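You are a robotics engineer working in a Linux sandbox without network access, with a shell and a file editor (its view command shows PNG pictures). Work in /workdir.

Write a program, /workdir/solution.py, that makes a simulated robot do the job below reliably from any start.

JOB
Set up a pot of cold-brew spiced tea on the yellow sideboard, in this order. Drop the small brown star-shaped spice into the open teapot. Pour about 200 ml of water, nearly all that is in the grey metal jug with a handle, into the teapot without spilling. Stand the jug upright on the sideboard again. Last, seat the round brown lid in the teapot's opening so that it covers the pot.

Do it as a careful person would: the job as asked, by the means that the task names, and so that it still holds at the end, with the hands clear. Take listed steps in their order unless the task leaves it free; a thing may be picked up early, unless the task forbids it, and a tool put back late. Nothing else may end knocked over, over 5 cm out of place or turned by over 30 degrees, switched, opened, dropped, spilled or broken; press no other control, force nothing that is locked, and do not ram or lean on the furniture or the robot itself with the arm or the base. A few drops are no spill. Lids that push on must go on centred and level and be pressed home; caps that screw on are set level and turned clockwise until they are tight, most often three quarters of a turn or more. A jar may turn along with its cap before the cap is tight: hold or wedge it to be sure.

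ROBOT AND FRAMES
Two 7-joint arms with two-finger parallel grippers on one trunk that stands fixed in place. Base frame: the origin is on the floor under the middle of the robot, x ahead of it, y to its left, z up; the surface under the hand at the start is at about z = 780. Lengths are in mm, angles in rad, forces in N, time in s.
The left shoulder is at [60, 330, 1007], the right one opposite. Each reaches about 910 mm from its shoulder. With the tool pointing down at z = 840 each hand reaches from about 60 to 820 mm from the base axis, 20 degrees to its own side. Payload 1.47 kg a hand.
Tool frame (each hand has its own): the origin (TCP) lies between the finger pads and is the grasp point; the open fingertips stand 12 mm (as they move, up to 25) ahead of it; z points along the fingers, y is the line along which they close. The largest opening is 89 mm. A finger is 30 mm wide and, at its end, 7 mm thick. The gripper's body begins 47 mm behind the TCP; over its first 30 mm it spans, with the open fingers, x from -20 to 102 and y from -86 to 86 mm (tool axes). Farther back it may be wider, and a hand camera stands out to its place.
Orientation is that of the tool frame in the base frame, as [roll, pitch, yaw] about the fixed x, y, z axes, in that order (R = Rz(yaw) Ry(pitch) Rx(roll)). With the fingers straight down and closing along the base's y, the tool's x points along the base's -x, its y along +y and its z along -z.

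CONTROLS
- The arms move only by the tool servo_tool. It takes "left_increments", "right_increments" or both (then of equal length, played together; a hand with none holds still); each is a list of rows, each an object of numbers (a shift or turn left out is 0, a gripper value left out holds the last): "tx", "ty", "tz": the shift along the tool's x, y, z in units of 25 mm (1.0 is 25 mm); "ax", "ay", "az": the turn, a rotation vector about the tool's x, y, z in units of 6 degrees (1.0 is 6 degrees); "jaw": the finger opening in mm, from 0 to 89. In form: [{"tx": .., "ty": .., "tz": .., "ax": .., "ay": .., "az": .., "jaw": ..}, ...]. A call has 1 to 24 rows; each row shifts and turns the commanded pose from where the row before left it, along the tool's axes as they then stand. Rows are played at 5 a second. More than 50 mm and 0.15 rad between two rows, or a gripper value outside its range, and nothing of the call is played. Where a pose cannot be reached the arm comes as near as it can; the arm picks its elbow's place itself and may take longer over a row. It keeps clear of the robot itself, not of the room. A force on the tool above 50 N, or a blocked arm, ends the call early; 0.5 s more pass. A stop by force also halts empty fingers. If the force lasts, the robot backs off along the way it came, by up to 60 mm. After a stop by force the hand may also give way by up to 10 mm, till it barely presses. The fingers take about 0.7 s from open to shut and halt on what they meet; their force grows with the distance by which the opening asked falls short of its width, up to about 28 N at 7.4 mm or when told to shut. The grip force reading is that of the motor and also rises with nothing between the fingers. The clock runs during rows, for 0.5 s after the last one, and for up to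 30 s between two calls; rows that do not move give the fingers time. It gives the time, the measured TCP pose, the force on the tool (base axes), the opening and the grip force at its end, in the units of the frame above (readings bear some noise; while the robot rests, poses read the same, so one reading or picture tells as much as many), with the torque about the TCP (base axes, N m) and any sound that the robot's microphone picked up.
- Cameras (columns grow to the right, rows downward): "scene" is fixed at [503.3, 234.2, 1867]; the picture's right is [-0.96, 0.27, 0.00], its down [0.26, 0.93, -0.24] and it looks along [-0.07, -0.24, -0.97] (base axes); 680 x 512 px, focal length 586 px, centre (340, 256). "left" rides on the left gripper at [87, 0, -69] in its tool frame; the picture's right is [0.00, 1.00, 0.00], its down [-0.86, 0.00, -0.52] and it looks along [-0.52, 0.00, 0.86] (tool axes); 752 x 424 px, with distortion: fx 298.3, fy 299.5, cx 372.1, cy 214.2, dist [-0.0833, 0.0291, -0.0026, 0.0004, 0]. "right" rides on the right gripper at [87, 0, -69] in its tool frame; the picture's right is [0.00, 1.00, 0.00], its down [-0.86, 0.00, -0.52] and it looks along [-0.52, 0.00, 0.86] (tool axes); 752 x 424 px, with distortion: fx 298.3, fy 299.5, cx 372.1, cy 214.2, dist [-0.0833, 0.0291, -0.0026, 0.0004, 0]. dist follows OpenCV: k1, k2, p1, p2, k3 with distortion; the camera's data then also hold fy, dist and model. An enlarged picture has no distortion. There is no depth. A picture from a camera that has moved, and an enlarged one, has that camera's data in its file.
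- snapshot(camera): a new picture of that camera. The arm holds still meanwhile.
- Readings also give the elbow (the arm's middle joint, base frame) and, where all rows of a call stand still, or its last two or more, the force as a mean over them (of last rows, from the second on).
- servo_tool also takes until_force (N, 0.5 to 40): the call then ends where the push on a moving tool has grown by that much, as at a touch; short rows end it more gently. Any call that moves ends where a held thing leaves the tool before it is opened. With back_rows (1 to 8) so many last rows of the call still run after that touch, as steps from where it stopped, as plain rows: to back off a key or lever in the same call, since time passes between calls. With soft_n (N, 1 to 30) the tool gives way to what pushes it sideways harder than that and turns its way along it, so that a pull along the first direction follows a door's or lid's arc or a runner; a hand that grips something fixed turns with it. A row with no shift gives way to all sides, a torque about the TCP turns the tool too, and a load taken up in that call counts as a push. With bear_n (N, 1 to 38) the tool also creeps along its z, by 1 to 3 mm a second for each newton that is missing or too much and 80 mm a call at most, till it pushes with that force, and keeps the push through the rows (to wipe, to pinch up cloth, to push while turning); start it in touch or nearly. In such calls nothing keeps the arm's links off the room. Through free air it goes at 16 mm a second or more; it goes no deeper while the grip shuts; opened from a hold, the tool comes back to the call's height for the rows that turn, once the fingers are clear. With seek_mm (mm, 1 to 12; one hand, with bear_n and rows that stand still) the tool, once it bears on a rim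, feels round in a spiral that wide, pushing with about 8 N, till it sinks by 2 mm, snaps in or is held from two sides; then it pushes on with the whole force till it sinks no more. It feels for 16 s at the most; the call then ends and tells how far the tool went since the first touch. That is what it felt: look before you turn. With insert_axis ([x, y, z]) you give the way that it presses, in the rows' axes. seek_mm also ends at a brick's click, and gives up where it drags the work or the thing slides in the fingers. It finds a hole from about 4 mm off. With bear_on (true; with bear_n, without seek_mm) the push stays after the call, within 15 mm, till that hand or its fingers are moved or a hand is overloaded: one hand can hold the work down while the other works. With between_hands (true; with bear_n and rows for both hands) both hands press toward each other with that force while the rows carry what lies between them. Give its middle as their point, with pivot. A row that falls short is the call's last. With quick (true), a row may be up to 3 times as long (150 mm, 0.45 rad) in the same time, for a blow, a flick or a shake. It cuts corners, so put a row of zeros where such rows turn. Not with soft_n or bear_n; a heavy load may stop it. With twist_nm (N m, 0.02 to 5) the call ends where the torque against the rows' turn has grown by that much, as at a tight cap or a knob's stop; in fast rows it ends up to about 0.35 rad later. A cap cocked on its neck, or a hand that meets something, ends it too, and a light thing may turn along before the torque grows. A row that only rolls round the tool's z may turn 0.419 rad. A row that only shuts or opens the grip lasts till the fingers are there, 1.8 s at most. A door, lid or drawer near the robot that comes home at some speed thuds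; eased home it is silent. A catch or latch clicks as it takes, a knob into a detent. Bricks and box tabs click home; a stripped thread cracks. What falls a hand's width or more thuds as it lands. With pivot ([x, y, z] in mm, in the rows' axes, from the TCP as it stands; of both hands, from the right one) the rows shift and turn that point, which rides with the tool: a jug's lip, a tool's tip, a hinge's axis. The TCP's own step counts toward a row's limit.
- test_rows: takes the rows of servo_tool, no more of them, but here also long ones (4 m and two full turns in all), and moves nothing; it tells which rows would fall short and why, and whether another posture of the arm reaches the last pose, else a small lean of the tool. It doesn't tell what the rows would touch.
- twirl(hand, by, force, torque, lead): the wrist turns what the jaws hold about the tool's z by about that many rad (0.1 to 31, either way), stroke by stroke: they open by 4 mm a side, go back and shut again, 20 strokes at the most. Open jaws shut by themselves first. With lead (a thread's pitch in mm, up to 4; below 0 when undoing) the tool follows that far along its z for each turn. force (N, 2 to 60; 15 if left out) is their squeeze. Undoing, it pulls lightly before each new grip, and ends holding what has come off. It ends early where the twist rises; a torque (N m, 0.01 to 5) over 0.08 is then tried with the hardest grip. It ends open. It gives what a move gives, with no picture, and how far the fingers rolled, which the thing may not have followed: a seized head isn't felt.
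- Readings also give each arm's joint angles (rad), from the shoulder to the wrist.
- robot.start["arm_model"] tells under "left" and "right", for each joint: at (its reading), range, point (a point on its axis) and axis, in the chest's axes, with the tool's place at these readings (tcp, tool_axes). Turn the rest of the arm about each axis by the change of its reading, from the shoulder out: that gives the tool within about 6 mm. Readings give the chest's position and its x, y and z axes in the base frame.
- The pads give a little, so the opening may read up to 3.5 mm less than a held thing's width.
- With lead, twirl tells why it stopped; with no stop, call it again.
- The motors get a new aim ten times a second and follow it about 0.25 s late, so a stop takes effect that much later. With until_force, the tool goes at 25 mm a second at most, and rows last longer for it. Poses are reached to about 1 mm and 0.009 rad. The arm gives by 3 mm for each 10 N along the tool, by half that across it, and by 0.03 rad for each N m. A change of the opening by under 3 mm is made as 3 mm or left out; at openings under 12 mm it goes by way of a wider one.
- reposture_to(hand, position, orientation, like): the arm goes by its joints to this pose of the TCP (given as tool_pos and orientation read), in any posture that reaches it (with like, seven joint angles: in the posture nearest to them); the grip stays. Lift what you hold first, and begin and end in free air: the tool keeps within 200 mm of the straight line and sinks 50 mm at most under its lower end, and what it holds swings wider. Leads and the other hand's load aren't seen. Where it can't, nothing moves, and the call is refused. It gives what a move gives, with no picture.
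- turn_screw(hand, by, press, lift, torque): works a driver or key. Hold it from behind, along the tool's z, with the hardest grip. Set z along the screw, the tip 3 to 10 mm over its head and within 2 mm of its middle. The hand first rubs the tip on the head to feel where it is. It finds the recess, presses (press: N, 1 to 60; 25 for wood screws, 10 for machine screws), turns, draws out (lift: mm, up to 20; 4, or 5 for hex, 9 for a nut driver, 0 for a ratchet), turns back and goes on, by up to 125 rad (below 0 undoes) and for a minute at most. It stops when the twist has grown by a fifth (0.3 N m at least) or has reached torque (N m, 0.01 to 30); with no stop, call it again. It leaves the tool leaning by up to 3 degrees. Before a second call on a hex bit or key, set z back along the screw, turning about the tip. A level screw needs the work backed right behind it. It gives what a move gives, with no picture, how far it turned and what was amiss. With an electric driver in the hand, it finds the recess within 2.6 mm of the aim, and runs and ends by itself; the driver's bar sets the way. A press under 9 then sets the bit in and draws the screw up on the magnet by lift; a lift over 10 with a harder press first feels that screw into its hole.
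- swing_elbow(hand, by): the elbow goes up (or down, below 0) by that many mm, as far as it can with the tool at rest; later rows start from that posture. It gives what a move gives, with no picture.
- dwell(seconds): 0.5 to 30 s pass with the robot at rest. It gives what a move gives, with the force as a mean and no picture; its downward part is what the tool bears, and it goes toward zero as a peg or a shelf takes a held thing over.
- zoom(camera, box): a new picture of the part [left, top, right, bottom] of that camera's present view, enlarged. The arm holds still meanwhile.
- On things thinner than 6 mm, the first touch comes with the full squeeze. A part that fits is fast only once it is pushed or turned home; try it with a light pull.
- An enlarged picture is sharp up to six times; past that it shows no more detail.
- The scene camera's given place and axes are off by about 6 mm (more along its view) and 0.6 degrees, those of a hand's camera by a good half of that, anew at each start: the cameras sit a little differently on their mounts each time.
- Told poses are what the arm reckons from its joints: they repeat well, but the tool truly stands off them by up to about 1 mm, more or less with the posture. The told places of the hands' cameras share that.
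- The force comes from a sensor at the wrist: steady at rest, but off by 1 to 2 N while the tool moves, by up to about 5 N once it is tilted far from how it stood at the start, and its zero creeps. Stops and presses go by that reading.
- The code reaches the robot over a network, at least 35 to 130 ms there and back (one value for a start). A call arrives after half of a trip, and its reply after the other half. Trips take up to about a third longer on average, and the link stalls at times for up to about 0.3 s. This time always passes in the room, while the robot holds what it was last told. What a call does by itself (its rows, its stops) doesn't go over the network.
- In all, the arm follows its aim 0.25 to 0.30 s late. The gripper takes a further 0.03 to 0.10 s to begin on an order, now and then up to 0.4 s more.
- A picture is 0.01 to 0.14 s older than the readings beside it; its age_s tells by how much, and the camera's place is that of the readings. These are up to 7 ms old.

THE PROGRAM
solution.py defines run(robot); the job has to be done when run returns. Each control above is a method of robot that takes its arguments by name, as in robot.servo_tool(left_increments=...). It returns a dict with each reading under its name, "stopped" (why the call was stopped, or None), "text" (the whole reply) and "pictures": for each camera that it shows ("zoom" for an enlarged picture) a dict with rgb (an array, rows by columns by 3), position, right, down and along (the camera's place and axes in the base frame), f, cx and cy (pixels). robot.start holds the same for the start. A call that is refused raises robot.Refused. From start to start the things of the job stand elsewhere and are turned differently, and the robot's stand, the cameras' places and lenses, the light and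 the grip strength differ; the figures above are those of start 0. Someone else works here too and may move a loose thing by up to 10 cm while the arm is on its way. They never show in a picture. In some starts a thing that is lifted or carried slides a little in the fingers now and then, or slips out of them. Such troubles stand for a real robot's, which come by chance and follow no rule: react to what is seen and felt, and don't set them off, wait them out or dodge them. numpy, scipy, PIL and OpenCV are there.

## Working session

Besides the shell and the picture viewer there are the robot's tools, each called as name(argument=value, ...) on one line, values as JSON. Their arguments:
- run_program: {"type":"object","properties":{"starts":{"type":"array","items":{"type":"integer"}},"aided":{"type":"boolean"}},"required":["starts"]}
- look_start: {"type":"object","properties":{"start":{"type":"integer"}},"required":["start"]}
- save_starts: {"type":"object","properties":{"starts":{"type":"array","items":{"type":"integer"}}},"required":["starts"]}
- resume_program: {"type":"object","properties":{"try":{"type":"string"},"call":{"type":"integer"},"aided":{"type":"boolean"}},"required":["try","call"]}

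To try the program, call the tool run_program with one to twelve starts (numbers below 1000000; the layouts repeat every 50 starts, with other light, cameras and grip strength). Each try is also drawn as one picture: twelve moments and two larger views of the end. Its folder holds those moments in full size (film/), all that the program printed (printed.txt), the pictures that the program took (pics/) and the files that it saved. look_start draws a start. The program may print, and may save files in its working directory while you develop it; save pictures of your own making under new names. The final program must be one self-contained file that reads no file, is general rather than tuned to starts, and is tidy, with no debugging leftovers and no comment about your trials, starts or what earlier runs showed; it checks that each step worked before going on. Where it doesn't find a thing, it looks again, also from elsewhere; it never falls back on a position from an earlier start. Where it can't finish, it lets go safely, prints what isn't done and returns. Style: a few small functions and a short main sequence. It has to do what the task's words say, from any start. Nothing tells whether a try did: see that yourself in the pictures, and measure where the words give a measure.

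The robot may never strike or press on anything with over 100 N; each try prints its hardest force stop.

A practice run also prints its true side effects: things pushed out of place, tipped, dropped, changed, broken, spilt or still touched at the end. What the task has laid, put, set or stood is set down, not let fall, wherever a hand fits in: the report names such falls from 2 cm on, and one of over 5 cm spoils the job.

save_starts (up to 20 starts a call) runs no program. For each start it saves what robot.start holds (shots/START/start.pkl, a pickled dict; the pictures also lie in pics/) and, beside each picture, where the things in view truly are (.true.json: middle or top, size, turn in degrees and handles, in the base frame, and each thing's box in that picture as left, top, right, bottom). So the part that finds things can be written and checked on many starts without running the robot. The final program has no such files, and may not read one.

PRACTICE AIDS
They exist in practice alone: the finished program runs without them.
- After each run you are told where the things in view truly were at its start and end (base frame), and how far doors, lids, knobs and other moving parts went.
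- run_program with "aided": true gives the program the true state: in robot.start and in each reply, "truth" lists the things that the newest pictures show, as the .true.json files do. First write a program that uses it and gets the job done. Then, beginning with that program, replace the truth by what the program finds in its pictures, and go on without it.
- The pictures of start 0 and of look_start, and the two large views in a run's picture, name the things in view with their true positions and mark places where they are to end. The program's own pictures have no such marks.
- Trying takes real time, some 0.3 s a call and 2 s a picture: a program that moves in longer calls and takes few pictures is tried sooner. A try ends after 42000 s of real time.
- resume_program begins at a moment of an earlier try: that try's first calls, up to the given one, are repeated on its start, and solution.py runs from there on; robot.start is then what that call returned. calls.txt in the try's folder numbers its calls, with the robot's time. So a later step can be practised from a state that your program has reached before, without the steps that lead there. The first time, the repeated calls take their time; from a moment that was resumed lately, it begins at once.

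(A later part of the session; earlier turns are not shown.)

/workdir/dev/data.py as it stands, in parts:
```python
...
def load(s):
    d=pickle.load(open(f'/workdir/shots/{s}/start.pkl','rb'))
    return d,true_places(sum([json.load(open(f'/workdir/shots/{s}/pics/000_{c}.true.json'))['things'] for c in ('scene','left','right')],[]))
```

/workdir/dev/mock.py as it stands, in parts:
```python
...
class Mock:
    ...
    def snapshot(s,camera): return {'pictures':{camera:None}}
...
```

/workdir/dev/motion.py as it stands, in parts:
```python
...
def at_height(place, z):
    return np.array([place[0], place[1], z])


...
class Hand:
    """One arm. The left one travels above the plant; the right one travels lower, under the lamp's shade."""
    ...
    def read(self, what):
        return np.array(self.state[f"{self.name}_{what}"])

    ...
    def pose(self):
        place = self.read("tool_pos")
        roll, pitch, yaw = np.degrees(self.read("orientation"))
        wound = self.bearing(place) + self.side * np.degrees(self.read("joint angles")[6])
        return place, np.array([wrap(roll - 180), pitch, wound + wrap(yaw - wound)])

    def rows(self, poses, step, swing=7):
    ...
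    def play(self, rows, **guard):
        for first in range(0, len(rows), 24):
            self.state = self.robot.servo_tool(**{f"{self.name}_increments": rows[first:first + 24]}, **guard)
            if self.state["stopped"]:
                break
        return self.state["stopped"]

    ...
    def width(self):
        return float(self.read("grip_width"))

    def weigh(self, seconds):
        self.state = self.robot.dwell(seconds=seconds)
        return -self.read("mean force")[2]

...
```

View /workdir/runs/031_start77/film.png

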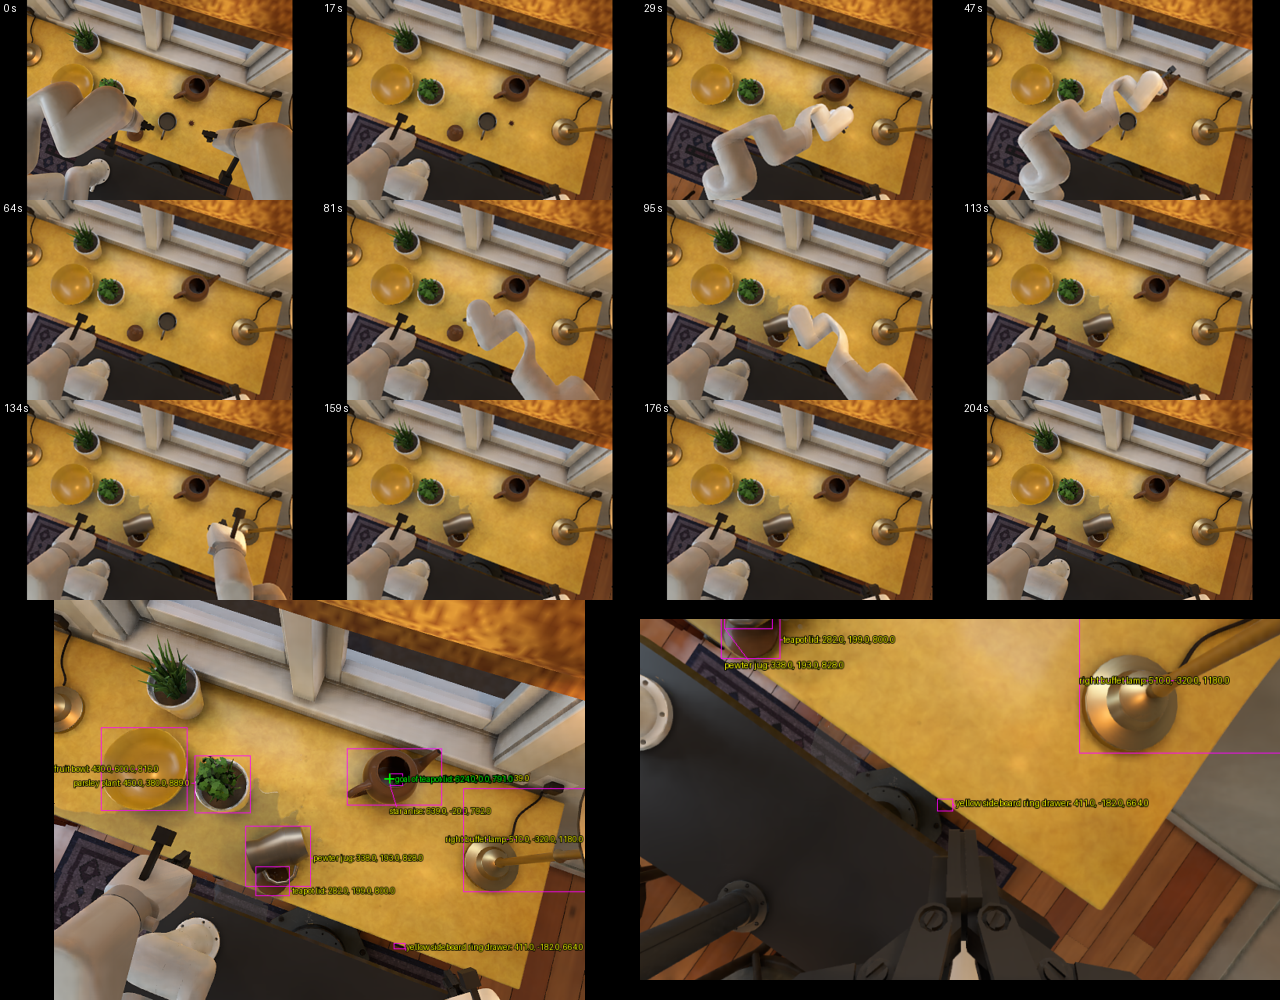

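```bash
cd /workdir; sed -n 30,70p runs/031_start77/calls.txt; cat runs/031_start78/printed.txt; cat runs/031_start67/printed.txt; cat runs/027_start70/printed.txt
```

```text
30 46.6 s servo_tool
31 47.6 s servo_tool
32 49.3 s servo_tool
33 52.1 s reposture_to
34 53.4 s servo_tool
35 55.9 s reposture_to
36 56.0 s snapshot
37 58.5 s reposture_to
38 59.3 s servo_tool
39 61.3 s reposture_to
40 61.4 s snapshot
41 63.2 s reposture_to
42 64.1 s servo_tool
43 66.6 s reposture_to
44 66.7 s snapshot
45 69.2 s reposture_to
46 70.0 s servo_tool
47 72.0 s reposture_to
48 72.1 s snapshot
49 74.0 s reposture_to
50 75.2 s servo_tool
51 79.0 s reposture_to
52 79.8 s servo_tool
53 79.9 s snapshot
54 81.0 s servo_tool
55 81.1 s snapshot
56 82.0 s servo_tool
57 85.4 s servo_tool
58 86.7 s servo_tool
59 87.9 s servo_tool
60 88.0 s snapshot
61 89.6 s servo_tool
62 90.7 s servo_tool
63 94.9 s servo_tool
64 96.2 s servo_tool
65 97.6 s servo_tool
66 101.4 s reposture_to
67 102.2 s servo_tool
68 104.7 s reposture_to
69 104.8 s snapshot
70 107.3 s reposture_to
star right [ 0.   0.  44.7]
Trouble: the spice slipped out
   [truth] star [303. -90. 786.] -> [ 339. -100.  785.] yaw 106.0 77.0 tilt 174 t 42.6
star right [  0.    0.  144.5]
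   [stop] 69.4 stopped in row 1 (right hand): the held thing left the tool; the commanded pose is now the measured one
   [stop] 71.5 stopped in row 3 (right hand): the held thing left the tool; the commanded pose is now the measured one
Trouble: stopped in row 3 (right hand): the held thing left the tool; the commanded pose is now the measured one
star right [  0.    0.  144.5]
   [stop] 104.9 stopped in row 3 (right hand): the held thing left the tool; the commanded pose is now the measured one
Trouble: stopped in row 3 (right hand): the held thing left the tool; the commanded pose is now the measured one
star right [  0.    0.  144.4]
   [held] star [ 1.1  0.3 19.2] tilt 159 turn [ -0.1 -20.1] w 28.7 t 142.0
   [truth] star [ 550.   74. 1060.] -> [593. 107. 793.] yaw -31.0 -25.0 tilt 174 t 154.8
heading -10 pinch [  0.    0.  -34.5] handle 168.0
   [held] jug [-19.3 -30.3  47.4] tilt 1 turn [-0.1 -0.1] w 11.3 t 183.9
   [held] jug [-19.2 -30.4  48. ] tilt 1 turn [-0.1 -0.2] w 11.3 t 191.6
   [held] jug [-18.5 -27.6  56.4] tilt 62 turn [-59.4   0.1] w 10.7 t 197.2
POURED [np.float64(2.380000000000001)] slid 8.354063989866113
put back True [-0.8 -1.1 23.9] [ 0.   0.1 -3.9]
   [truth] jug [ 685.    98.5 1065. ] -> [ 510.6 -128.5  921. ] yaw -90.0 164.0 tilt 0 t 232.0
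   [truth] star [593. 107. 793.] -> [601.  86. 815.] yaw -25.0 -32.0 tilt 179 t 232.0
lid left [  0.    0.  -24.2]
Trouble: the lid is not in the fingers
   [truth] lid [320. 213. 790.] -> [311. 115. 790.] yaw -104.0 -107.0 tilt 0 t 263.8
lid left [  0.    0.  -40.6]
   [held] lid [-3.9 -0.1 38.9] tilt 20 turn [  0.  -20.1] w 19.7 t 287.4
seat -0.2999999999999545 [-0.8 -0.1  0.5]
   [truth] lid [ 498.  150. 1033.] -> [594. 111. 899.] yaw -90.0 -89.0 tilt 0 t 298.1
star left [  0.   24.  -98.9]
Trouble: stopped (left hand): the held thing left the tool; the commanded pose is now the measured one
   [truth] star [394. 182. 786.] -> [302. 141. 785.] yaw -12.0 -147.0 tilt 174 t 48.7
star left [ 0.  0. 22.]
   [truth] lid [246. 118. 790.] -> [248.  78. 790.] yaw -16.0 -13.0 tilt 0 t 63.1
   [truth] lid [248.  78. 790.] -> [251.  29. 790.] yaw -13.0 -10.0 tilt 0 t 80.2
   [held] star [ 0.5 -1.2 19.5] tilt 164 turn [  0.1 -19.8] w 30.5 t 80.2
   [truth] star [ 455.  -37. 1059.] -> [ 495. -105.  793.] yaw 149.0 128.0 tilt 174 t 92.9
heading -10 pinch [ 0.   0.  75.5] handle -82.0
   [held] jug [-19.4 -29.2  48.1] tilt 0 turn [-0.2  0. ] w 11.1 t 123.6
   [held] jug [-19.2 -28.1  53.2] tilt 1 turn [0.2 0.2] w 10.8 t 128.2
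   [held] jug [-18.8 -28.6  52.5] tilt 61 turn [-59.5  -0.1] w 11.1 t 134.0
POURED [np.float64(1.8400000000000003)] slid 4.517392132813669
put back True [-0.4 -0.1 20.2] [ 0.2  0.3 -4.4]
   [truth] jug [ 579.6  -86.5 1070. ] -> [ 278.3 -110.2  921. ] yaw -89.0 -76.0 tilt 0 t 164.3
   [truth] star [ 495. -105.  793.] -> [ 493. -107.  815.] yaw 128.0 130.0 tilt 179 t 164.3
lid right [ 0.  0. 62.]
   [held] lid [-3.5  0.3 39.4] tilt 20 turn [ -0.3 -19.9] w 19.2 t 194.4
seat -0.20000000000004547 [ 0.2 -0.1  0.4]
   [truth] lid [ 407. -129. 1032.] -> [497. -78. 899.] yaw -43.0 -44.0 tilt 0 t 204.2
touch -2.6000000000000227 (0, 0, np.float64(90.12350256675177)) [-1.  -0.5  1.6]
asked 29 30.4 2.8
   [stop] 47.2 stopped in row 11 (right hand): the held thing left the tool; the commanded pose is now the measured one
drop_spice TROUBLE stopped in row 11 (right hand): the held thing left the tool; the commanded pose is now the measured one
touch -3.2999999999999545 (0, 0, np.float64(-79.8288457686727)) [-0.3 -0.3  0.5]
asked 26 28.8 5.3
   [held] star [ 0.7 -0.1 19.2] tilt 20 turn [ -0.2 -20.1] w 28.8 t 84.9
   [truth] star [ 526.   62. 1060.] -> [600.  32. 794.] yaw -8.0 -20.0 tilt 0 t 92.4
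heading -10 1 pinch (0, 0, np.float64(27.500000000000007)) handle 5.0
   [held] jug [ 19.5 -29.8  48.6] tilt 0 turn [0.1 0.2] w 11.1 t 119.2
   [held] jug [ 19.4 -29.6  48.5] tilt 0 turn [-0.3 -0.2] w 11.1 t 126.6
   [held] jug [ 19.1 -30.1  48.2] tilt 54 turn [-54.6   0.1] w 11.1 t 132.1
   [held] jug [ 19.6 -30.3  47.7] tilt 60 turn [-60.   0.] w 11.1 t 135.7
   [held] jug [ 19.4 -31.3  43.3] tilt 58 turn [-60.   0.] w 11.1 t 148.2
   [truth] star [600.  32. 794.] -> [536.  39. 815.] yaw -20.0 -78.0 tilt 4 t 148.2
put back True [-1.1 -0.8  2.8] [-0.4  0.  -2.9]
POURED 2.08
   [truth] jug [ 653.6   17.1 1070. ] -> [ 506.5 -199.8  921. ] yaw 69.0 2.0 tilt 0 t 165.1
   [truth] star [536.  39. 815.] -> [599.  69. 814.] yaw -78.0 -87.0 tilt 1 t 165.1
width 19.5 left (0, 0, np.float64(-42.754854412313215))
   [held] lid [-0.8  0.  39.5] tilt 0 turn [0.1 0. ] w 19.5 t 191.7
   [held] lid [-4.3 -0.2 39. ] tilt 20 turn [ -0.4 -20. ] w 19.5 t 195.8
lid in hand [-0.9 -0.1 39.6] 20
seat -0.39999999999997726 [-0.3  0.   0.2]
   [truth] lid [ 486.   85. 1032.] -> [576.  33. 899.] yaw 6.0 4.0 tilt 0 t 205.8
```

```bash
cd /workdir; grep -il "left the tool" runs/*/printed.txt; for d in runs/018_start12 runs/019_start12 runs/021_start12; do echo == $d; cut -c1-200 $d/printed.txt | head -40; done
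```

```text
runs/005_start1/printed.txt
runs/006_start1/printed.txt
runs/027_start70/printed.txt
runs/031_start67/printed.txt
runs/031_start77/printed.txt
runs/031_start78/printed.txt
== runs/018_start12
full -2.79
   [truth] jug [ 515.7 -196.3  921. ] -> [ 471.6   81.3 1052. ] yaw 8.0 49.0 tilt 9 t 40.7
base 50 5.19 [-0.78, -3.14, -5.19] [0.35, 0.45, 0.38] [-49.8  -0.1  82.5] [ 201.2 -239.  1253.1]
base 50 5.24 [-0.79, -3.08, -5.24] [0.33, 0.46, 0.35] [-49.8  -0.1  82.5] [ 201.2 -239.  1253.1]
at 66 4.7 [-1.21, -3.17, -4.7] [0.25, 0.6, 0.47] [-66.   -0.1  82.7] [ 196.9 -226.  1250.1]
   back 4.84 [-0.91, -3.16, -4.84] [0.38, 0.46, 0.4] [-50.1  -0.1  82.7] [ 200.9 -239.1 1253.1]
at 70 4.21 [-1.58, -3.42, -4.21] [0.23, 0.6, 0.49] [-70.2  -0.1  82.5] [ 193.  -221.1 1250. ]
   back 4.44 [-0.85, -3.14, -4.44] [0.32, 0.41, 0.34] [-50.3  -0.1  83. ] [ 200.  -239.1 1253.1]
at 74 3.43 [-1.6, -3.92, -3.43] [0.23, 0.66, 0.61] [-74.2   0.1  82.7] [ 190.  -217.1 1248.9]
   back 4.01 [-0.94, -2.95, -4.01] [0.31, 0.38, 0.35] [-50.4  -0.2  82.6] [ 198.9 -238.  1253.9]
at 78 2.97 [-1.68, -3.56, -2.97] [0.18, 0.66, 0.56] [-77.8   0.3  82.7] [ 189.1 -211.  1247. ]
   back 3.43 [-0.74, -2.91, -3.43] [0.32, 0.39, 0.34] [-50.3   0.   82.4] [ 200. -236. 1253.]
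at 82 2.82 [-2.0, -3.28, -2.82] [0.12, 0.67, 0.54] [-82.   -0.2  82.9] [ 188.1 -204.  1245.2]
   back 3.58 [-1.45, -3.12, -3.58] [0.35, 0.27, 0.4] [-50.5   0.2  82.5] [ 199.1 -235.8 1252.9]
at 86 2.49 [-1.95, -3.34, -2.49] [0.09, 0.69, 0.55] [-85.9   0.   82.9] [ 187. -197. 1241.]
   back 3.19 [-1.13, -2.72, -3.19] [0.29, 0.31, 0.32] [-50.7  -0.2  82.6] [ 198.8 -235.9 1252.9]
at 90 2.45 [-2.09, -3.34, -2.45] [0.06, 0.74, 0.55] [-90.1  -0.3  82.9] [ 183.1 -185.  1236. ]
   back 3.05 [-1.29, -2.76, -3.05] [0.3, 0.32, 0.33] [-50.2   0.   82.8] [ 197.1 -234.  1252.9]
at 94 2.55 [-1.78, -3.31, -2.55] [0.02, 0.72, 0.51] [-94.    0.   82.5] [ 181.1 -178.  1233. ]
   back 2.82 [-1.19, -2.85, -2.82] [0.3, 0.32, 0.33] [-50.5  -0.1  82.9] [ 196.1 -234.1 1253.9]
at 98 2.17 [-2.32, -2.8, -2.17] [0.0, 0.82, 0.47] [-97.8   0.1  82.6] [ 174.9 -169.  1230. ]
   back 2.95 [-1.07, -2.74, -2.95] [0.29, 0.35, 0.32] [-50.2  -0.1  82.5] [ 194.2 -230.9 1253.1]
at 104 2.12 [-2.32, -2.51, -2.12] [-0.02, 0.88, 0.38] [-104.2    0.4   83.2] [ 170.9 -159.1 1224. ]
   back 3.0 [-1.5, -2.81, -3.0] [0.31, 0.26, 0.35] [-49.8  -0.4  82.8] [ 193.8 -229.8 1253.9]
   [stop] 248.8 stopped in row 6 (right hand): the force on the tool passed its limit at 50 N (the readings are from after the stop); the commanded pose is now the measured one
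Traceback (most recent call last):
  File "solution.py", line 380, in run
    hand.rise(place[2] + 15, step=25); empty = hand.weigh(4)
    ~~~~~~~~~^^^^^^^^^^^^^^^^^^^^^^^^
  File "solution.py", line 91, in rise
    self.go(at_height(self.pose()[0], z), **pace)
    ~~~~~~~^^^^^^^^^^^^^^^^^^^^^^^^^^^^^^^^^^^^^^
  File "solution.py", line 84, in go
    self.follow([(place, self.pose()[1] if turn is None else turn)], **pace)
    ~~~~~~~~~~~^^^^^^^^^^^^^^^^^^^^^^^^^^^^^^^^^^^^^^^^^^^^^^^^^^^^^^^^^^^^^
  File "solution.py", line 81, in follow
== runs/019_start12
start t 28.0 [539.2, -225.9, 901.3] F [0.2, 0.2, -0.2] T [-0.03, 0.03, 0.0] w 36.0 0.1 jug [539.0, -193.0, 850.0] 8.0 0 rel z -51.3 None
shut t 29.3 [539.6, -225.6, 901.8] F [1.6, 1.5, 1.4] T [0.18, 0.15, -0.11] w 10.5 28.0 jug [536.0, -193.0, 851.0] 13.0 0 rel z -50.8 None
up5 t 30.2 [538.5, -225.7, 902.6] F [0.1, 0.1, -6.3] T [-0.21, -0.07, 0.02] w 10.5 27.6 jug [536.0, -194.0, 851.0] 14.0 1 rel z -51.6 None
up5 t 31.1 [539.3, -225.9, 909.1] F [0.2, -0.2, -7.2] T [-0.16, -0.05, 0.0] w 10.5 27.8 jug [536.0, -195.0, 857.0] 14.0 2 rel z -52.1 None
up5 t 32.0 [538.9, -224.2, 918.6] F [-1.5, 1.4, 3.3] T [0.49, 0.53, 0.03] w 8.7 27.7 jug [538.0, -196.0, 853.0] 10.0 4 rel z -65.6 None
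up5 t 32.9 [538.9, -224.8, 919.8] F [-0.7, 1.4, -2.0] T [0.3, 0.23, -0.02] w 8.4 27.8 jug [538.0, -198.0, 854.0] 10.0 5 rel z -65.8 None
up30 t 34.0 [539.3, -226.2, 951.4] F [0.2, 0.3, -6.7] T [-0.16, -0.08, 0.0] w 8.4 27.8 jug [540.0, -202.0, 884.0] 10.0 9 rel z -67.4 None
up30 t 35.1 [539.6, -226.3, 981.6] F [0.1, 0.1, -7.2] T [-0.16, -0.08, 0.0] w 8.4 28.1 jug [541.0, -202.0, 914.0] 10.0 9 rel z -67.6 None
up30 t 36.2 [539.6, -225.7, 1011.0] F [-0.1, -0.2, -7.3] T [-0.11, -0.1, 0.0] w 8.4 28.0 jug [541.0, -201.0, 944.0] 10.0 9 rel z -67.0 None
up30 t 37.3 [539.5, -226.0, 1041.4] F [0.0, -0.2, -7.2] T [-0.11, -0.1, 0.0] w 8.4 28.4 jug [541.0, -202.0, 974.0] 10.0 9 rel z -67.4 None
up30 t 38.4 [539.7, -224.9, 1070.9] F [0.1, 0.1, -6.9] T [-0.14, -0.09, 0.0] w 8.4 27.3 jug [541.0, -201.0, 1004.0] 10.0 9 rel z -66.9 None
side t 40.3 [484.1, -155.0, 1070.8] F [0.7, -0.5, -7.1] T [-0.11, -0.05, 0.0] w 8.4 28.1 jug [485.0, -131.0, 1003.0] 10.0 9 rel z -67.8 None
side t 42.2 [539.7, -225.6, 1070.9] F [0.0, -0.2, -7.2] T [-0.1, -0.08, 0.01] w 7.8 27.6 jug [541.0, -202.0, 1001.0] 8.0 9 rel z -69.9 None
side t 44.1 [483.9, -154.9, 1071.1] F [0.1, 0.1, -7.1] T [-0.15, -0.07, 0.0] w 7.8 27.6 jug [485.0, -131.0, 1001.0] 8.0 9 rel z -70.1 None
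side t 46.0 [539.4, -225.6, 1071.1] F [0.1, -0.1, -6.7] T [-0.12, -0.08, 0.0] w 7.8 28.1 jug [541.0, -202.0, 1000.0] 8.0 9 rel z -71.1 None
side t 47.9 [484.1, -154.6, 1071.2] F [0.0, 0.0, -6.8] T [-0.15, -0.11, 0.0] w 7.8 27.6 jug [485.0, -131.0, 1001.0] 8.0 9 rel z -70.2 None
side t 49.8 [539.7, -225.9, 1070.9] F [-0.1, -0.4, -7.0] T [-0.07, -0.13, 0.0] w 7.8 28.1 jug [541.0, -202.0, 1001.0] 8.0 9 rel z -69.9 None
== runs/021_start12
depth 32 None
 shut t 22.1 w 9.9 F [ 0.9 -1.   0. ] rel [ -4.6 -39.9 -32.5] tilt 3
 up t 23.6 w 6.8 F [ 0.1  0.7 -7. ] rel [ -5.9 -29.   12.4] tilt 9
 move 3 t 38.5 w 6.8 F [ 0.1  0.1 -6.6] rel [ -6.3 -29.1  12. ] tilt 9
  down at 49.799999999999955
   [truth] jug [ 515.7 -196.3  921. ] -> [ 515.5 -215.2  921. ] yaw 8.0 3.0 tilt 0 t 42.1
depth 26 None
 shut t 49.3 w 10.5 F [ 0.1 -0.6  0.4] rel [ -4.8 -38.2 -27.5] tilt 1
 up t 51.0 w 10.5 F [-0.3 -0.2 -7.1] rel [ -4.3 -37.7 -26.9] tilt 1
 move 3 t 64.5 w 10.5 F [ 0.   0.  -7.2] rel [ -3.3 -38.9 -27.4] tilt 2
  down at -0.10000000000002274
depth 38 None
 shut t 77.8 w 8.7 F [-1.9 -0.4 -0.1] rel [ -5.2 -42.  -41.7] tilt 7
 up t 79.5 w 8.7 F [ 0.  -0.2 -6.9] rel [ -4.7 -40.7 -42. ] tilt 7
 move 3 t 93.7 w 8.7 F [-0.1 -0.3 -7.1] rel [ -6.  -40.8 -40.2] tilt 7
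  down at 0.39999999999997726
   [truth] jug [ 511.8 -214.7  921. ] -> [ 498.9 -215.   921. ] yaw 9.0 20.0 tilt 0 t 99.7
depth 20 None
 shut t 106.6 w 10.5 F [1.  1.6 0.8] rel [ -3.7 -37.  -20.2] tilt 0
 up t 108.1 w 10.5 F [ 0.2  0.1 -7.4] rel [ -3.2 -36.5 -19.5] tilt 1
 move 3 t 122.0 w 10.5 F [ 0.1  0.1 -6.7] rel [ -3.7 -36.7 -20. ] tilt 1
  down at 0.7999999999999545
depth 32 None
 shut t 134.9 w 9.9 F [ 1.1 -0.6 -0.1] rel [ -4.  -39.8 -34.5] tilt 4
 up t 136.4 w 9.9 F [-0.4  0.2 -7.3] rel [ -4.4 -40.2 -34.5] tilt 4
 move 3 t 149.9 w 9.9 F [ 0.   0.1 -7.2] rel [ -4.3 -40.6 -34. ] tilt 4
  down at 0.10000000000002274
```

```bash
cd /workdir; for d in runs/026_* runs/027_* runs/030_* runs/031_*; do echo "== $d"; grep -E "truth\] (lid|teapot|jug|star) \[[^]]*(78[0-9]|790|899|921)\. ?\] ->" $d/printed.txt | cut -c1-170; done; for s in 50 62 75 78; do grep -n -B1 -A3 "^lid" runs/031_start$s/printed.txt | head -12; done
```

```text
== runs/026_start1
== runs/026_start2
== runs/026_start3
== runs/026_start5
== runs/026_start6
== runs/026_start8
== runs/027_start54
== runs/027_start57
== runs/027_start59
== runs/027_start60
== runs/027_start61
== runs/027_start63
== runs/027_start64
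== runs/027_start65
== runs/027_start66
== runs/027_start68
== runs/027_start69
== runs/027_start70
== runs/030_start65
== runs/030_start73
== runs/031_start50
   [truth] lid [385. 136. 790.] -> [409.  81. 790.] yaw -70.0 -71.0 tilt 0 t 158.1
== runs/031_start62
   [truth] lid [337. 142. 790.] -> [358.  65. 790.] yaw 17.0 17.0 tilt 0 t 200.8
== runs/031_start67
   [truth] star [394. 182. 786.] -> [302. 141. 785.] yaw -12.0 -147.0 tilt 174 t 48.7
   [truth] lid [246. 118. 790.] -> [248.  78. 790.] yaw -16.0 -13.0 tilt 0 t 63.1
   [truth] lid [248.  78. 790.] -> [251.  29. 790.] yaw -13.0 -10.0 tilt 0 t 80.2
== runs/031_start71
== runs/031_start72
== runs/031_start73
== runs/031_start74
== runs/031_start75
   [truth] lid [238. 206. 790.] -> [249. 134. 790.] yaw 35.0 34.0 tilt 0 t 164.7
== runs/031_start76
== runs/031_start77
   [truth] lid [309. 214. 790.] -> [282. 199. 790.] yaw 122.0 117.0 tilt 0 t 104.7
== runs/031_start78
   [truth] star [303. -90. 786.] -> [ 339. -100.  785.] yaw 106.0 77.0 tilt 174 t 42.6
   [truth] lid [320. 213. 790.] -> [311. 115. 790.] yaw -104.0 -107.0 tilt 0 t 263.8
== runs/031_start79
11-   [truth] star [634.   1. 793.] -> [614.   8. 793.] yaw 62.0 0.0 tilt 174 t 123.7
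12:lid left [  0.    0.  -45.8]
13-Trouble: the lid is not in the fingers
14-   [truth] lid [385. 136. 790.] -> [409.  81. 790.] yaw -70.0 -71.0 tilt 0 t 158.1
15:lid left [  0.    0.  -50.5]
16-   [held] lid [-3.6 -0.6 40.2] tilt 20 turn [ -0.1 -19.9] w 19.6 t 183.5
17-seat 0.5 [ 0.2 -0.4  0.2]
18-   [truth] lid [ 528.   70. 1032.] -> [618.  18. 899.] yaw -51.0 -49.0 tilt 0 t 193.9
17-   [truth] star [631.  61. 793.] -> [630.  66. 814.] yaw -122.0 -127.0 tilt 179 t 166.4
18:lid left [  0.    0.  -34.2]
19-Trouble: the lid is not in the fingers
20-   [truth] lid [337. 142. 790.] -> [358.  65. 790.] yaw 17.0 17.0 tilt 0 t 200.8
21:lid left [  0.    0.  -41.7]
22-   [held] lid [-4.2  0.2 39.6] tilt 20 turn [ -0.  -20.1] w 20.0 t 225.8
23-seat -0.20000000000004547 [-0.1  0.   0.3]
24-   [truth] lid [ 535.   83. 1032.] -> [627.  35. 899.] yaw 33.0 25.0 tilt 0 t 235.8
11-   [truth] star [530. -12. 793.] -> [533. -15. 814.] yaw -134.0 -131.0 tilt 179 t 133.3
12:lid left [  0.    8.  -34.9]
13-Trouble: the lid is not in the fingers
14-   [truth] lid [238. 206. 790.] -> [249. 134. 790.] yaw 35.0 34.0 tilt 0 t 164.7
15:lid left [  0.    0.  -46.1]
16-   [held] lid [-2.8 -1.  39.2] tilt 20 turn [ -0.1 -19.9] w 19.6 t 189.4
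17-seat -0.10000000000002274 [0.  0.2 0.6]
18-   [truth] lid [ 430.   69. 1033.] -> [511.   7. 899.] yaw 45.0 43.0 tilt 0 t 199.2
21-   [truth] star [593. 107. 793.] -> [601.  86. 815.] yaw -25.0 -32.0 tilt 179 t 232.0
22:lid left [  0.    0.  -24.2]
23-Trouble: the lid is not in the fingers
24-   [truth] lid [320. 213. 790.] -> [311. 115. 790.] yaw -104.0 -107.0 tilt 0 t 263.8
25:lid left [  0.    0.  -40.6]
26-   [held] lid [-3.9 -0.1 38.9] tilt 20 turn [  0.  -20.1] w 19.7 t 287.4
27-seat -0.2999999999999545 [-0.8 -0.1  0.5]
28-   [truth] lid [ 498.  150. 1033.] -> [594. 111. 899.] yaw -90.0 -89.0 tilt 0 t 298.1
```

```bash
cd /workdir; python3 - <<'E'
import pickle,glob,numpy as np
np.set_printoptions(precision=1,suppress=True,linewidth=200)
for s in (50,75):
  for f in sorted(glob.glob(f'runs/031_start{s}/look*.pkl')):
    d=pickle.load(open(f,'rb'))
    print(f[-18:],d['by'],d['name'],d['hand'],d['pose'][0],d['pose'][1],d['seen'],d['true']['lid'][0])
E
sed -n 80,125p runs/031_start50/calls.txt | tr '\n' ';'
```

```text
start50/look00.pkl survey None left [ 370.3  148.9 1169.3] [  0.5 -34.9  -0.3] ['jug', 'teapot', 'lid', 'star', 'lamp', 'plant'] [385. 136. 790.]
start50/look01.pkl survey None right [ 370.1 -150.1 1169.5] [ -0.  -35.1   0.1] ['jug', 'teapot', 'lid', 'star', 'lamp', 'plant'] [385. 136. 790.]
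start50/look02.pkl close_in star right [ 291.8 -199.9  955.2] [ -0.1   7.9 179.2] ['jug', 'teapot', 'lid', 'star', 'lamp', 'plant'] [385. 136. 790.]
start50/look03.pkl close_in star right [ 291.4 -200.8  876.8] [ -0.1   7.9 179.1] ['jug', 'teapot', 'lid', 'star', 'lamp', 'plant'] [385. 136. 790.]
start50/look04.pkl sight_teapot None right [ 563.3  -15.5 1077.7] [ -0.1 -19.8  31.9] ['jug', 'teapot', 'lid', 'star', 'lamp', 'plant'] [385. 136. 790.]
start50/look05.pkl survey None left [ 371.   151.4 1169.6] [ -0.1 -35.2   0.3] ['jug', 'teapot', 'lid', 'star', 'lamp', 'plant'] [385. 136. 790.]
start50/look06.pkl survey None right [ 370.4 -148.9 1169.1] [ -0.2 -34.9   0.2] ['jug', 'teapot', 'lid', 'star', 'lamp', 'plant'] [385. 136. 790.]
start50/look07.pkl survey None left [ 370.2  151.  1169.8] [  0.2 -35.   -0.1] ['jug', 'teapot', 'lid', 'star', 'lamp', 'plant'] [385. 136. 790.]
start50/look08.pkl survey None right [ 370.3 -149.3 1169.9] [  0.1 -35.   -0.1] ['jug', 'teapot', 'lid', 'star', 'lamp', 'plant'] [385. 136. 790.]
start50/look09.pkl close_in jug right [ 379.9  -71.5 1000.1] [-0.2  0.2 72.4] ['jug', 'teapot', 'lid', 'star', 'lamp', 'plant'] [385. 136. 790.]
start50/look10.pkl close_in jug right [379.8 -70.5 967.7] [ 0.1 -0.1 72.8] ['jug', 'teapot', 'lid', 'star', 'lamp', 'plant'] [385. 136. 790.]
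start50/look11.pkl jug_slide None right [379.6 -71.7 917.5] [-0.1  0.  72.4] ['jug', 'teapot', 'lid', 'star', 'lamp', 'plant'] [385. 136. 790.]
start50/look12.pkl sight_teapot None right [ 485.6   47.8 1048.5] [ 0.2 -0.1 81.9] ['jug', 'teapot', 'lid', 'star', 'lamp', 'plant'] [385. 136. 790.]
start50/look13.pkl jug_slide None right [ 485.6   47.8 1048.5] [ 0.2 -0.1 81.9] ['jug', 'teapot', 'lid', 'star', 'lamp', 'plant'] [385. 136. 790.]
start50/look14.pkl jug_slide None right [ 679.5   10.  1046.1] [-59.3   0.3  82. ] ['jug', 'teapot', 'lid', 'star', 'lamp', 'plant'] [385. 136. 790.]
start50/look15.pkl pour_water None right [ 379.4  -71.  1000.8] [ 0.1 -0.2 72.4] ['jug', 'teapot', 'lid', 'star', 'lamp', 'plant'] [385. 136. 790.]
start50/look16.pkl survey None left [ 370.4  150.8 1169.3] [ -0.1 -34.9   0. ] ['jug', 'teapot', 'lid', 'star', 'lamp', 'plant'] [385. 136. 790.]
start50/look17.pkl survey None right [ 370.1 -149.6 1170. ] [  0.  -34.9   0.1] ['jug', 'teapot', 'lid', 'star', 'lamp', 'plant'] [385. 136. 790.]
start50/look18.pkl close_in lid left [385.1 135.2 980.1] [ -0.2   0.2 -45.9] ['jug', 'teapot', 'lid', 'star', 'lamp', 'plant'] [385. 136. 790.]
start50/look19.pkl close_in lid left [385.4 135.7 899.9] [ -0.4  -0.2 -45.4] ['jug', 'teapot', 'lid', 'star', 'lamp', 'plant'] [385. 136. 790.]
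start50/look20.pkl survey None left [ 370.   151.2 1170.4] [ -0.  -35.2  -0.1] ['jug', 'teapot', 'lid', 'star', 'lamp', 'plant'] [409.  81. 790.]
start50/look21.pkl survey None right [ 370.  -149.8 1170.2] [ -0.1 -34.9   0. ] ['jug', 'teapot', 'lid', 'star', 'lamp', 'plant'] [409.  81. 790.]
start50/look22.pkl close_in lid left [409.7  79.6 980.1] [  0.1   0.  -50.6] ['jug', 'teapot', 'lid', 'star', 'lamp', 'plant'] [409.  81. 790.]
start50/look23.pkl close_in lid left [407.8  81.  899.9] [ -0.    0.1 -50.6] ['jug', 'teapot', 'lid', 'star', 'lamp', 'plant'] [409.  81. 790.]
start50/look24.pkl sight_teapot None left [ 518.8   74.5 1071. ] [ -0.1 -19.9 -29. ] ['jug', 'teapot', 'lid', 'star', 'lamp', 'plant'] [ 528.   70. 1032.]
start50/look25.pkl seat_lid None left [ 553.8   54.4 1043. ] [  0.  -20.3 -29.1] ['jug', 'teapot', 'lid', 'star', 'lamp', 'plant'] [618.  18. 899.]
start75/look00.pkl survey None left [ 370.4  150.6 1170.1] [ -0.1 -34.8   0.2] ['jug', 'teapot', 'lid', 'star', 'lamp', 'plant'] [238. 206. 790.]
start75/look01.pkl survey None right [ 370.4 -150.1 1169.8] [ -0.3 -34.9  -0.1] ['jug', 'teapot', 'lid', 'star', 'lamp', 'plant'] [238. 206. 790.]
start75/look02.pkl close_in star left [263.5  44.8 956. ] [ -0.1   0.1 -54.2] ['jug', 'teapot', 'lid', 'star', 'lamp', 'plant'] [238. 206. 790.]
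start75/look03.pkl close_in star left [262.4  45.  875.9] [  0.3   0.  -54.8] ['jug', 'teapot', 'lid', 'star', 'lamp', 'plant'] [238. 206. 790.]
start75/look04.pkl sight_teapot None left [ 459.1   46.6 1077.3] [  0.2 -20.  -35.7] ['jug', 'teapot', 'lid', 'star', 'lamp', 'plant'] [238. 206. 790.]
start75/look05.pkl survey None left [ 370.3  150.8 1170.2] [  0.  -35.   -0.2] ['jug', 'teapot', 'lid', 'star', 'lamp', 'plant'] [238. 206. 790.]
start75/look06.pkl survey None right [ 370.5 -149.8 1170.1] [ -0.3 -34.9   0.1] ['jug', 'teapot', 'lid', 'star', 'lamp', 'plant'] [238. 206. 790.]
start75/look07.pkl survey None left [ 369.6  151.4 1169.3] [ -0.  -35.1  -0. ] ['jug', 'teapot', 'lid', 'star', 'lamp', 'plant'] [238. 206. 790.]
start75/look08.pkl survey None right [ 369.8 -149.8 1170. ] [  0.2 -35.    0.1] ['jug', 'teapot', 'lid', 'star', 'lamp', 'plant'] [238. 206. 790.]
start75/look09.pkl close_in jug right [ 271.6 -262.2 1000. ] [-0.  -0.1 57.4] ['jug', 'teapot', 'lid', 'star'] [238. 206. 790.]
start75/look10.pkl close_in jug right [ 271.7 -261.7  967.8] [ 0.1  0.  57.3] ['jug', 'teapot', 'lid', 'star'] [238. 206. 790.]
start75/look11.pkl jug_slide None right [ 271.4 -261.8  918.5] [-0.7  0.1 58. ] ['jug', 'teapot', 'lid', 'star'] [238. 206. 790.]
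start75/look12.pkl sight_teapot None right [ 380.8   38.2 1049.7] [-0.1 -0.4 81.6] ['jug', 'teapot', 'lid', 'star'] [238. 206. 790.]
start75/look13.pkl jug_slide None right [ 380.8   38.2 1049.7] [-0.1 -0.4 81.6] ['jug', 'teapot', 'lid', 'star'] [238. 206. 790.]
start75/look14.pkl jug_slide None right [ 573.4    0.1 1047.7] [-59.9   0.1  82.2] ['jug', 'teapot', 'lid', 'star'] [238. 206. 790.]
start75/look15.pkl pour_water None right [ 271.7 -262.3  999.3] [ 0.1 -0.2 57.8] ['jug', 'teapot', 'lid', 'star'] [238. 206. 790.]
start75/look16.pkl survey None left [ 370.6  149.4 1169.9] [ -0.1 -34.8   0.3] ['jug', 'teapot', 'lid', 'star'] [238. 206. 790.]
start75/look17.pkl survey None right [ 370.6 -149.6 1170.1] [ -0.1 -34.7   0.2] ['jug', 'teapot', 'lid', 'star', 'lamp', 'plant'] [238. 206. 790.]
start75/look18.pkl close_in lid left [239.7 204.7 979.8] [  0.2   7.8 -34.5] ['jug', 'teapot', 'lid', 'star', 'lamp', 'plant'] [238. 206. 790.]
start75/look19.pkl close_in lid left [240.  204.5 900.2] [  0.1   8.2 -35.1] ['jug', 'teapot', 'lid', 'star', 'lamp', 'plant'] [238. 206. 790.]
start75/look20.pkl survey None left [ 370.2  150.7 1169.9] [  0.1 -35.2   0.1] ['jug', 'teapot', 'lid', 'star', 'lamp', 'plant'] [249. 134. 790.]
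start75/look21.pkl survey None right [ 369.8 -149.5 1170.9] [  0.1 -35.1  -0.4] ['jug', 'teapot', 'lid', 'star', 'lamp', 'plant'] [249. 134. 790.]
start75/look22.pkl close_in lid left [249.2 134.3 979.6] [  0.1   0.1 -46.2] ['jug', 'teapot', 'lid', 'star', 'lamp', 'plant'] [249. 134. 790.]
start75/look23.pkl close_in lid left [248.7 134.5 900. ] [  0.1   0.2 -46.2] ['jug', 'teapot', 'lid', 'star', 'lamp', 'plant'] [249. 134. 790.]
start75/look24.pkl sight_teapot None left [ 420.7   74.4 1070.8] [ -0.1 -19.9 -35.3] ['jug', 'teapot', 'lid', 'star', 'lamp', 'plant'] [ 430.   69. 1033.]
start75/look25.pkl seat_lid None left [ 452.3   51.7 1043. ] [  0.2 -20.1 -35.5] ['jug', 'teapot', 'lid', 'star', 'lamp', 'plant'] [511.   7. 899.]
80 126.1 s reposture_to;81 127.7 s servo_tool;82 130.1 s reposture_to;83 130.2 s snapshot;84 131.8 s reposture_to;85 133.0 s servo_tool;86 134.8 s reposture_to;87 134.8 s snapshot;88 136.6 s reposture_to;89 138.6 s servo_tool;90 141.0 s reposture_to;91 142.4 s servo_tool;92 142.5 s snapshot;93 143.9 s servo_tool;94 143.9 s snapshot;95 144.7 s servo_tool;96 148.1 s servo_tool;97 149.3 s servo_tool;98 150.7 s servo_tool;99 152.7 s servo_tool;100 154.8 s reposture_to;101 155.6 s servo_tool;102 158.1 s reposture_to;103 158.1 s snapshot;104 160.6 s reposture_to;105 161.4 s servo_tool;106 163.3 s reposture_to;107 163.3 s snapshot;108 165.1 s reposture_to;109 166.3 s servo_tool;110 169.4 s reposture_to;111 171.5 s servo_tool;112 171.6 s snapshot;113 173.0 s servo_tool;114 173.1 s snapshot;115 173.8 s servo_tool;116 177.2 s servo_tool;117 178.4 s servo_tool;118 179.8 s servo_tool;119 182.2 s servo_tool;120 183.5 s reposture_to;121 183.5 s snapshot;122 185.4 s reposture_to;123 186.5 s servo_tool;124 189.2 s servo_tool;125 190.2 s servo_tool;
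```

View /workdir/runs/031_start50/film.png

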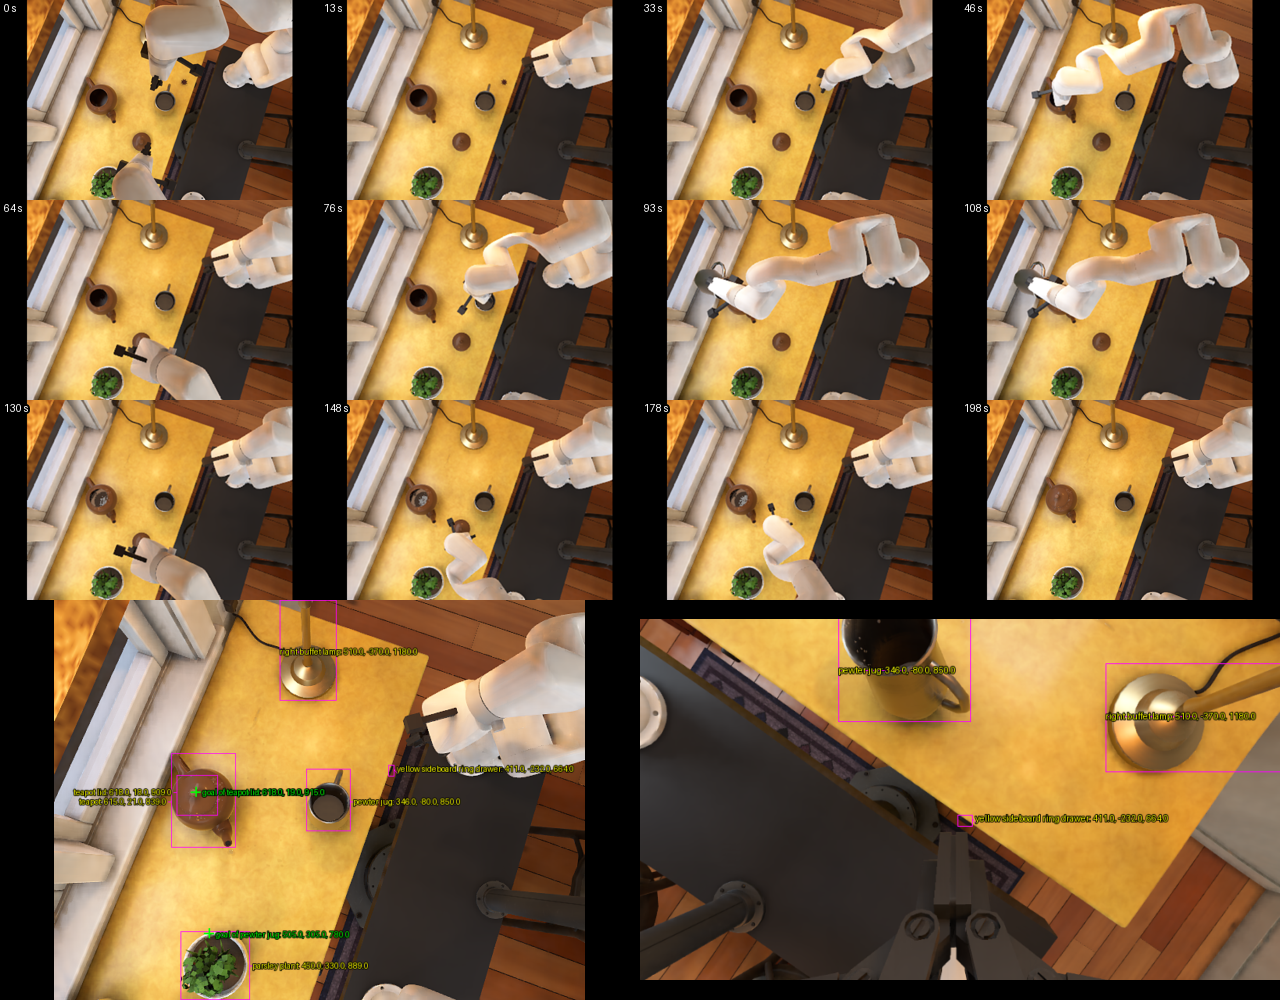

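```bash
cd /workdir; python3 - <<'E'
import pickle,glob,numpy as np
np.set_printoptions(precision=1,suppress=True,linewidth=200)
L=dict(star=786, lid=790, teapot=899, jug=921)
for r in sorted(glob.glob('runs/02[6-9]_*')+glob.glob('runs/03*')):
  prev=None
  for f in sorted(glob.glob(r+'/look*.pkl')):
    d=pickle.load(open(f,'rb'))
    if prev:
      for k in L:
        a,b=prev['true'][k][0],d['true'][k][0]
        if abs(a[2]-L[k])<3 and abs(b[2]-L[k])<3 and np.linalg.norm(a-b)>4: print(f[5:],d['by'],d.get('name'),k,a,b,'hand',d['pose'][0], 'prev',prev['by'],prev['pose'][0])
    prev=d
E
diff runs/027_start70/solution.py runs/031_start50/solution.py | grep -A14 "def close_in"; grep -A16 "def close_in" runs/027_start70/solution.py; grep -A30 "def seat_lid" runs/027_start70/solution.py
```

```text
031_start50/look20.pkl survey None lid [385. 136. 790.] [409.  81. 790.] hand [ 370.   151.2 1170.4] prev close_in [385.4 135.7 899.9]
031_start62/look27.pkl survey None lid [337. 142. 790.] [358.  65. 790.] hand [ 370.   150.8 1170.4] prev close_in [337.1 142.1 900. ]
031_start67/look04.pkl survey None star [394. 182. 786.] [302. 141. 785.] hand [ 369.6  150.1 1170. ] prev close_in [393.8 180.8 877.8]
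031_start67/look07.pkl close_in star lid [246. 118. 790.] [248.  78. 790.] hand [302.4 140.8 876. ] prev close_in [301.8 140.5 956.2]
031_start67/look08.pkl sight_teapot None lid [248.  78. 790.] [251.  29. 790.] hand [ 449.   -33.1 1077.2] prev close_in [302.4 140.8 876. ]
031_start75/look20.pkl survey None lid [238. 206. 790.] [249. 134. 790.] hand [ 370.2  150.7 1169.9] prev close_in [240.  204.5 900.2]
031_start77/look12.pkl survey None lid [309. 214. 790.] [282. 199. 790.] hand [ 369.9  150.8 1169.5] prev jug_slide [396.9 112.1 918.2]
031_start78/look04.pkl survey None star [303. -90. 786.] [ 339. -100.  785.] hand [ 369.9  150.7 1169.3] prev close_in [303.2 -90.4 876.3]
031_start78/look32.pkl survey None lid [320. 213. 790.] [311. 115. 790.] hand [ 370.1  150.7 1170.1] prev close_in [320.9 213.2 899.9]
def close_in(hand, scene, name, place, turn, opening):
    """Comes down to just over a thing, correcting the aim from the hand's camera."""
    hand.jaw(opening)
    hand.go(at_height(place, TRAVEL), turn)
    for height in (150, 70):
        hand.go(place + height * UP, turn)
        spot = locate(hand.look(), name, scene[name][0], 20)
        require(spot is not None, f"the {name} is no longer where it was")
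        place, scene[name] = place + spot - scene[name][0], (spot, scene[name][1])
    hand.go(place + height * UP, turn)
    return place


def put_back(hand, place, turn, opening):
    """Sets whatever the hand may hold down where it was taken, and lets go."""
    if hand.pose()[0][2] > place[2] + 60 or np.linalg.norm((hand.pose()[0] - place)[:2]) > 10:
        hand.rise(max(TRAVEL, hand.pose()[0][2]), step=20)
def seat_lid(hands, scene):
    hand, place, turn = best_grip(hands, scene, "lid", lid_grip, (0, 8, 16), seating)
    place = close_in(hand, scene, "lid", place, turn, 45)
    require(not hand.lower(place[2], step=20), "the fingers met the lid")
    print('width', hand.jaw(0), hand.name, turn)
    try:
        hand.rise(place[2] + 25, step=8)
        require(15 < hand.width() < 24, "the lid is not in the fingers")
        hand.look()
        hand.rise(step=25)
        opening, view = sight_teapot(hand, scene, [48, 0, 200], (0, -20, hand.bearing(scene["teapot"][0])), step=30)
        require(15 < hand.width() < 24, "the lid is not in the fingers")
        above, level = seating(hand, opening, turn[1])
        offset = held_lid(hand, view)
        print('lid in hand', offset, TRUE['lid'][2])
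        above = at_height(opening - axes(level) @ offset, above[2])
        hand.go(above + 20 * UP, level, step=25)
        hand.rise(above[2] - 18)
        hand.lower(above[2] - 48, step=3)
        print('seat', hand.pose()[0][2] - above[2] + 40, hand.read('contact_force'))
        require(abs(hand.pose()[0][2] - above[2] + 40) < 3.5, "the lid did not sink into the opening")
    except Trouble:
        if hand.width() > 10:
            put_back(hand, place, turn, 45)
        raise
    hand.jaw(45)
    hand.rise(above[2])
    hand.go(opening - axes((0, -20, hand.bearing(opening))) @ [20, 0, 160], (0, -20, hand.bearing(opening)))
    hand.look()
```

```bash
cd /workdir; cat > dev/exp_lift.py <<'E'

def run(robot):
    hand = Hand.__new__(Hand); hand.robot, hand.name, hand.state, hand.side = robot, 'right', robot.start, -1
    hand.shoulder = np.array([60, -330, 1007.])
    def show(tag):
        r = robot.snapshot(camera='right'); T = {t['name']: t for t in r['truth']}; j = T.get('pewter jug')
        print(tag, hand.state['t'], hand.pose()[0], 'w', hand.width(), hand.read('contact_force'), j and (j['centre'], j['tilt']), hand.state['stopped'], hand.state.get('sound'))
    show('start')
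    p, t = hand.pose()
    hand.play(hand.rows([(at_height(p, 1048), t)], STEP))
    show('end'); print(hand.state['text'][:600])
    hand.weigh(1); show('later')
STEP = 5
np.set_printoptions(precision=1, suppress=True, linewidth=200)
E
cat dev/motion.py dev/exp_lift.py > solution.py
```

```text
(no output)
```

resume_program(try="031_start77", call=58, aided=true)

```text
start 77: the program ran to its end; ended at 92 s after 5 calls; force stops 0; side effects: none; picture: runs/032_start77/film.png
truly, at the start (base frame, mm): star anise middle [457.0, -44.0, 784.0], turned 80.0 degrees; teapot middle [627.0, -3.0, 839.0], turned 134.0 degrees; pewter jug middle [388.0, 77.0, 850.0], turned -179.0 degrees; yellow sideboard top top [505.0, 355.0, 780.0], turned -90.0 degrees; teapot lid middle [309.0, 214.0, 800.0], turned 122.0 degrees; right buffet lamp middle [510.0, -320.0, 1180.0], turned -180.0 degrees; parsley plant middle [450.0, 380.0, 889.0], turned -90.0 degrees
truly, at the end (base frame, mm): star anise middle [639.0, -20.0, 792.0], turned 72.0 degrees; teapot middle [627.0, -3.0, 839.0], turned 134.0 degrees; pewter jug middle [376.0, 124.0, 850.0], turned -171.0 degrees; yellow sideboard top top [505.0, 355.0, 780.0], turned -90.0 degrees; teapot lid middle [309.0, 214.0, 800.0], turned 122.0 degrees; parsley plant middle [450.0, 380.0, 889.0], turned -90.0 degrees; yellow sideboard linen drawer middle [412.0, 355.0, 664.0], slid to 0.0 (shut 0.0, open 323.0); yellow sideboard ring drawer middle [411.0, -182.0, 664.0], slid to 0.0 (shut 0.0, open 323.0); fruit bowl middle [430.0, 600.0, 816.0], turned -90.0 degrees; right buffet lamp middle [510.0, -320.0, 1180.0], turned -180.0 degrees
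truly, parts that move: yellow sideboard ring drawer slides from 0 (shut) to 323 (open) mm: 0 at the start, 0 to 0 on the way, 0 at the end; yellow sideboard linen drawer slides from 0 (shut) to 323 (open) mm: 0 at the start, 0 to 0 on the way, 0 at the end
start 86.7 [397.2 111.4 898.2] w 11.2 [ 0.5 -1.2  0. ] ([391.0, 76.0, 850.0], 0) None None
end 90.1 [397.1 111.6 964.2] w 0.0 [ 0.  -0.3 -0.3] ([376.0, 124.0, 850.0], 0) stopped in row 14 (right hand): the held thing left the tool; the commanded pose is now the measured one None
t: 90.1
left_tool_pos: [260.3, 329.7, 1100.1]
left_orientation: [-3.14, -0.527, -0.002]
left_contact_force: [0.9, -0.7, -0.3]
left_wrist_torque: [0.07, 0.08, 0.06]
left_grip_width: 0.0
left_gripper_force: 20.2
left_joint angles: [-0.002, -1.473, 0.002, 2.704, 0.002, 1.384, -0.002]
left_elbow: [-227.0, 330.3, 1088.1]
right_tool_pos: [397.1, 111.6, 964.2]
right_orientation: [-3.14, 0.001, -2.73]
right_contact_force: [0.0, -0.3, -0.3]
right_wrist_torque: [0.04, 0.0, 0.0]
right_grip_width: 0.0
right_gripper_force: 22.4
right_joint angles: [0.682, 0.298, 0.274, 1.681, -0.089, 1.173, -2.574]
right_e
later 91.8 [397.1 111.6 964.1] w 0.0 [-0.1 -0.3 -0.3] ([376.0, 124.0, 850.0], 0) None None
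```

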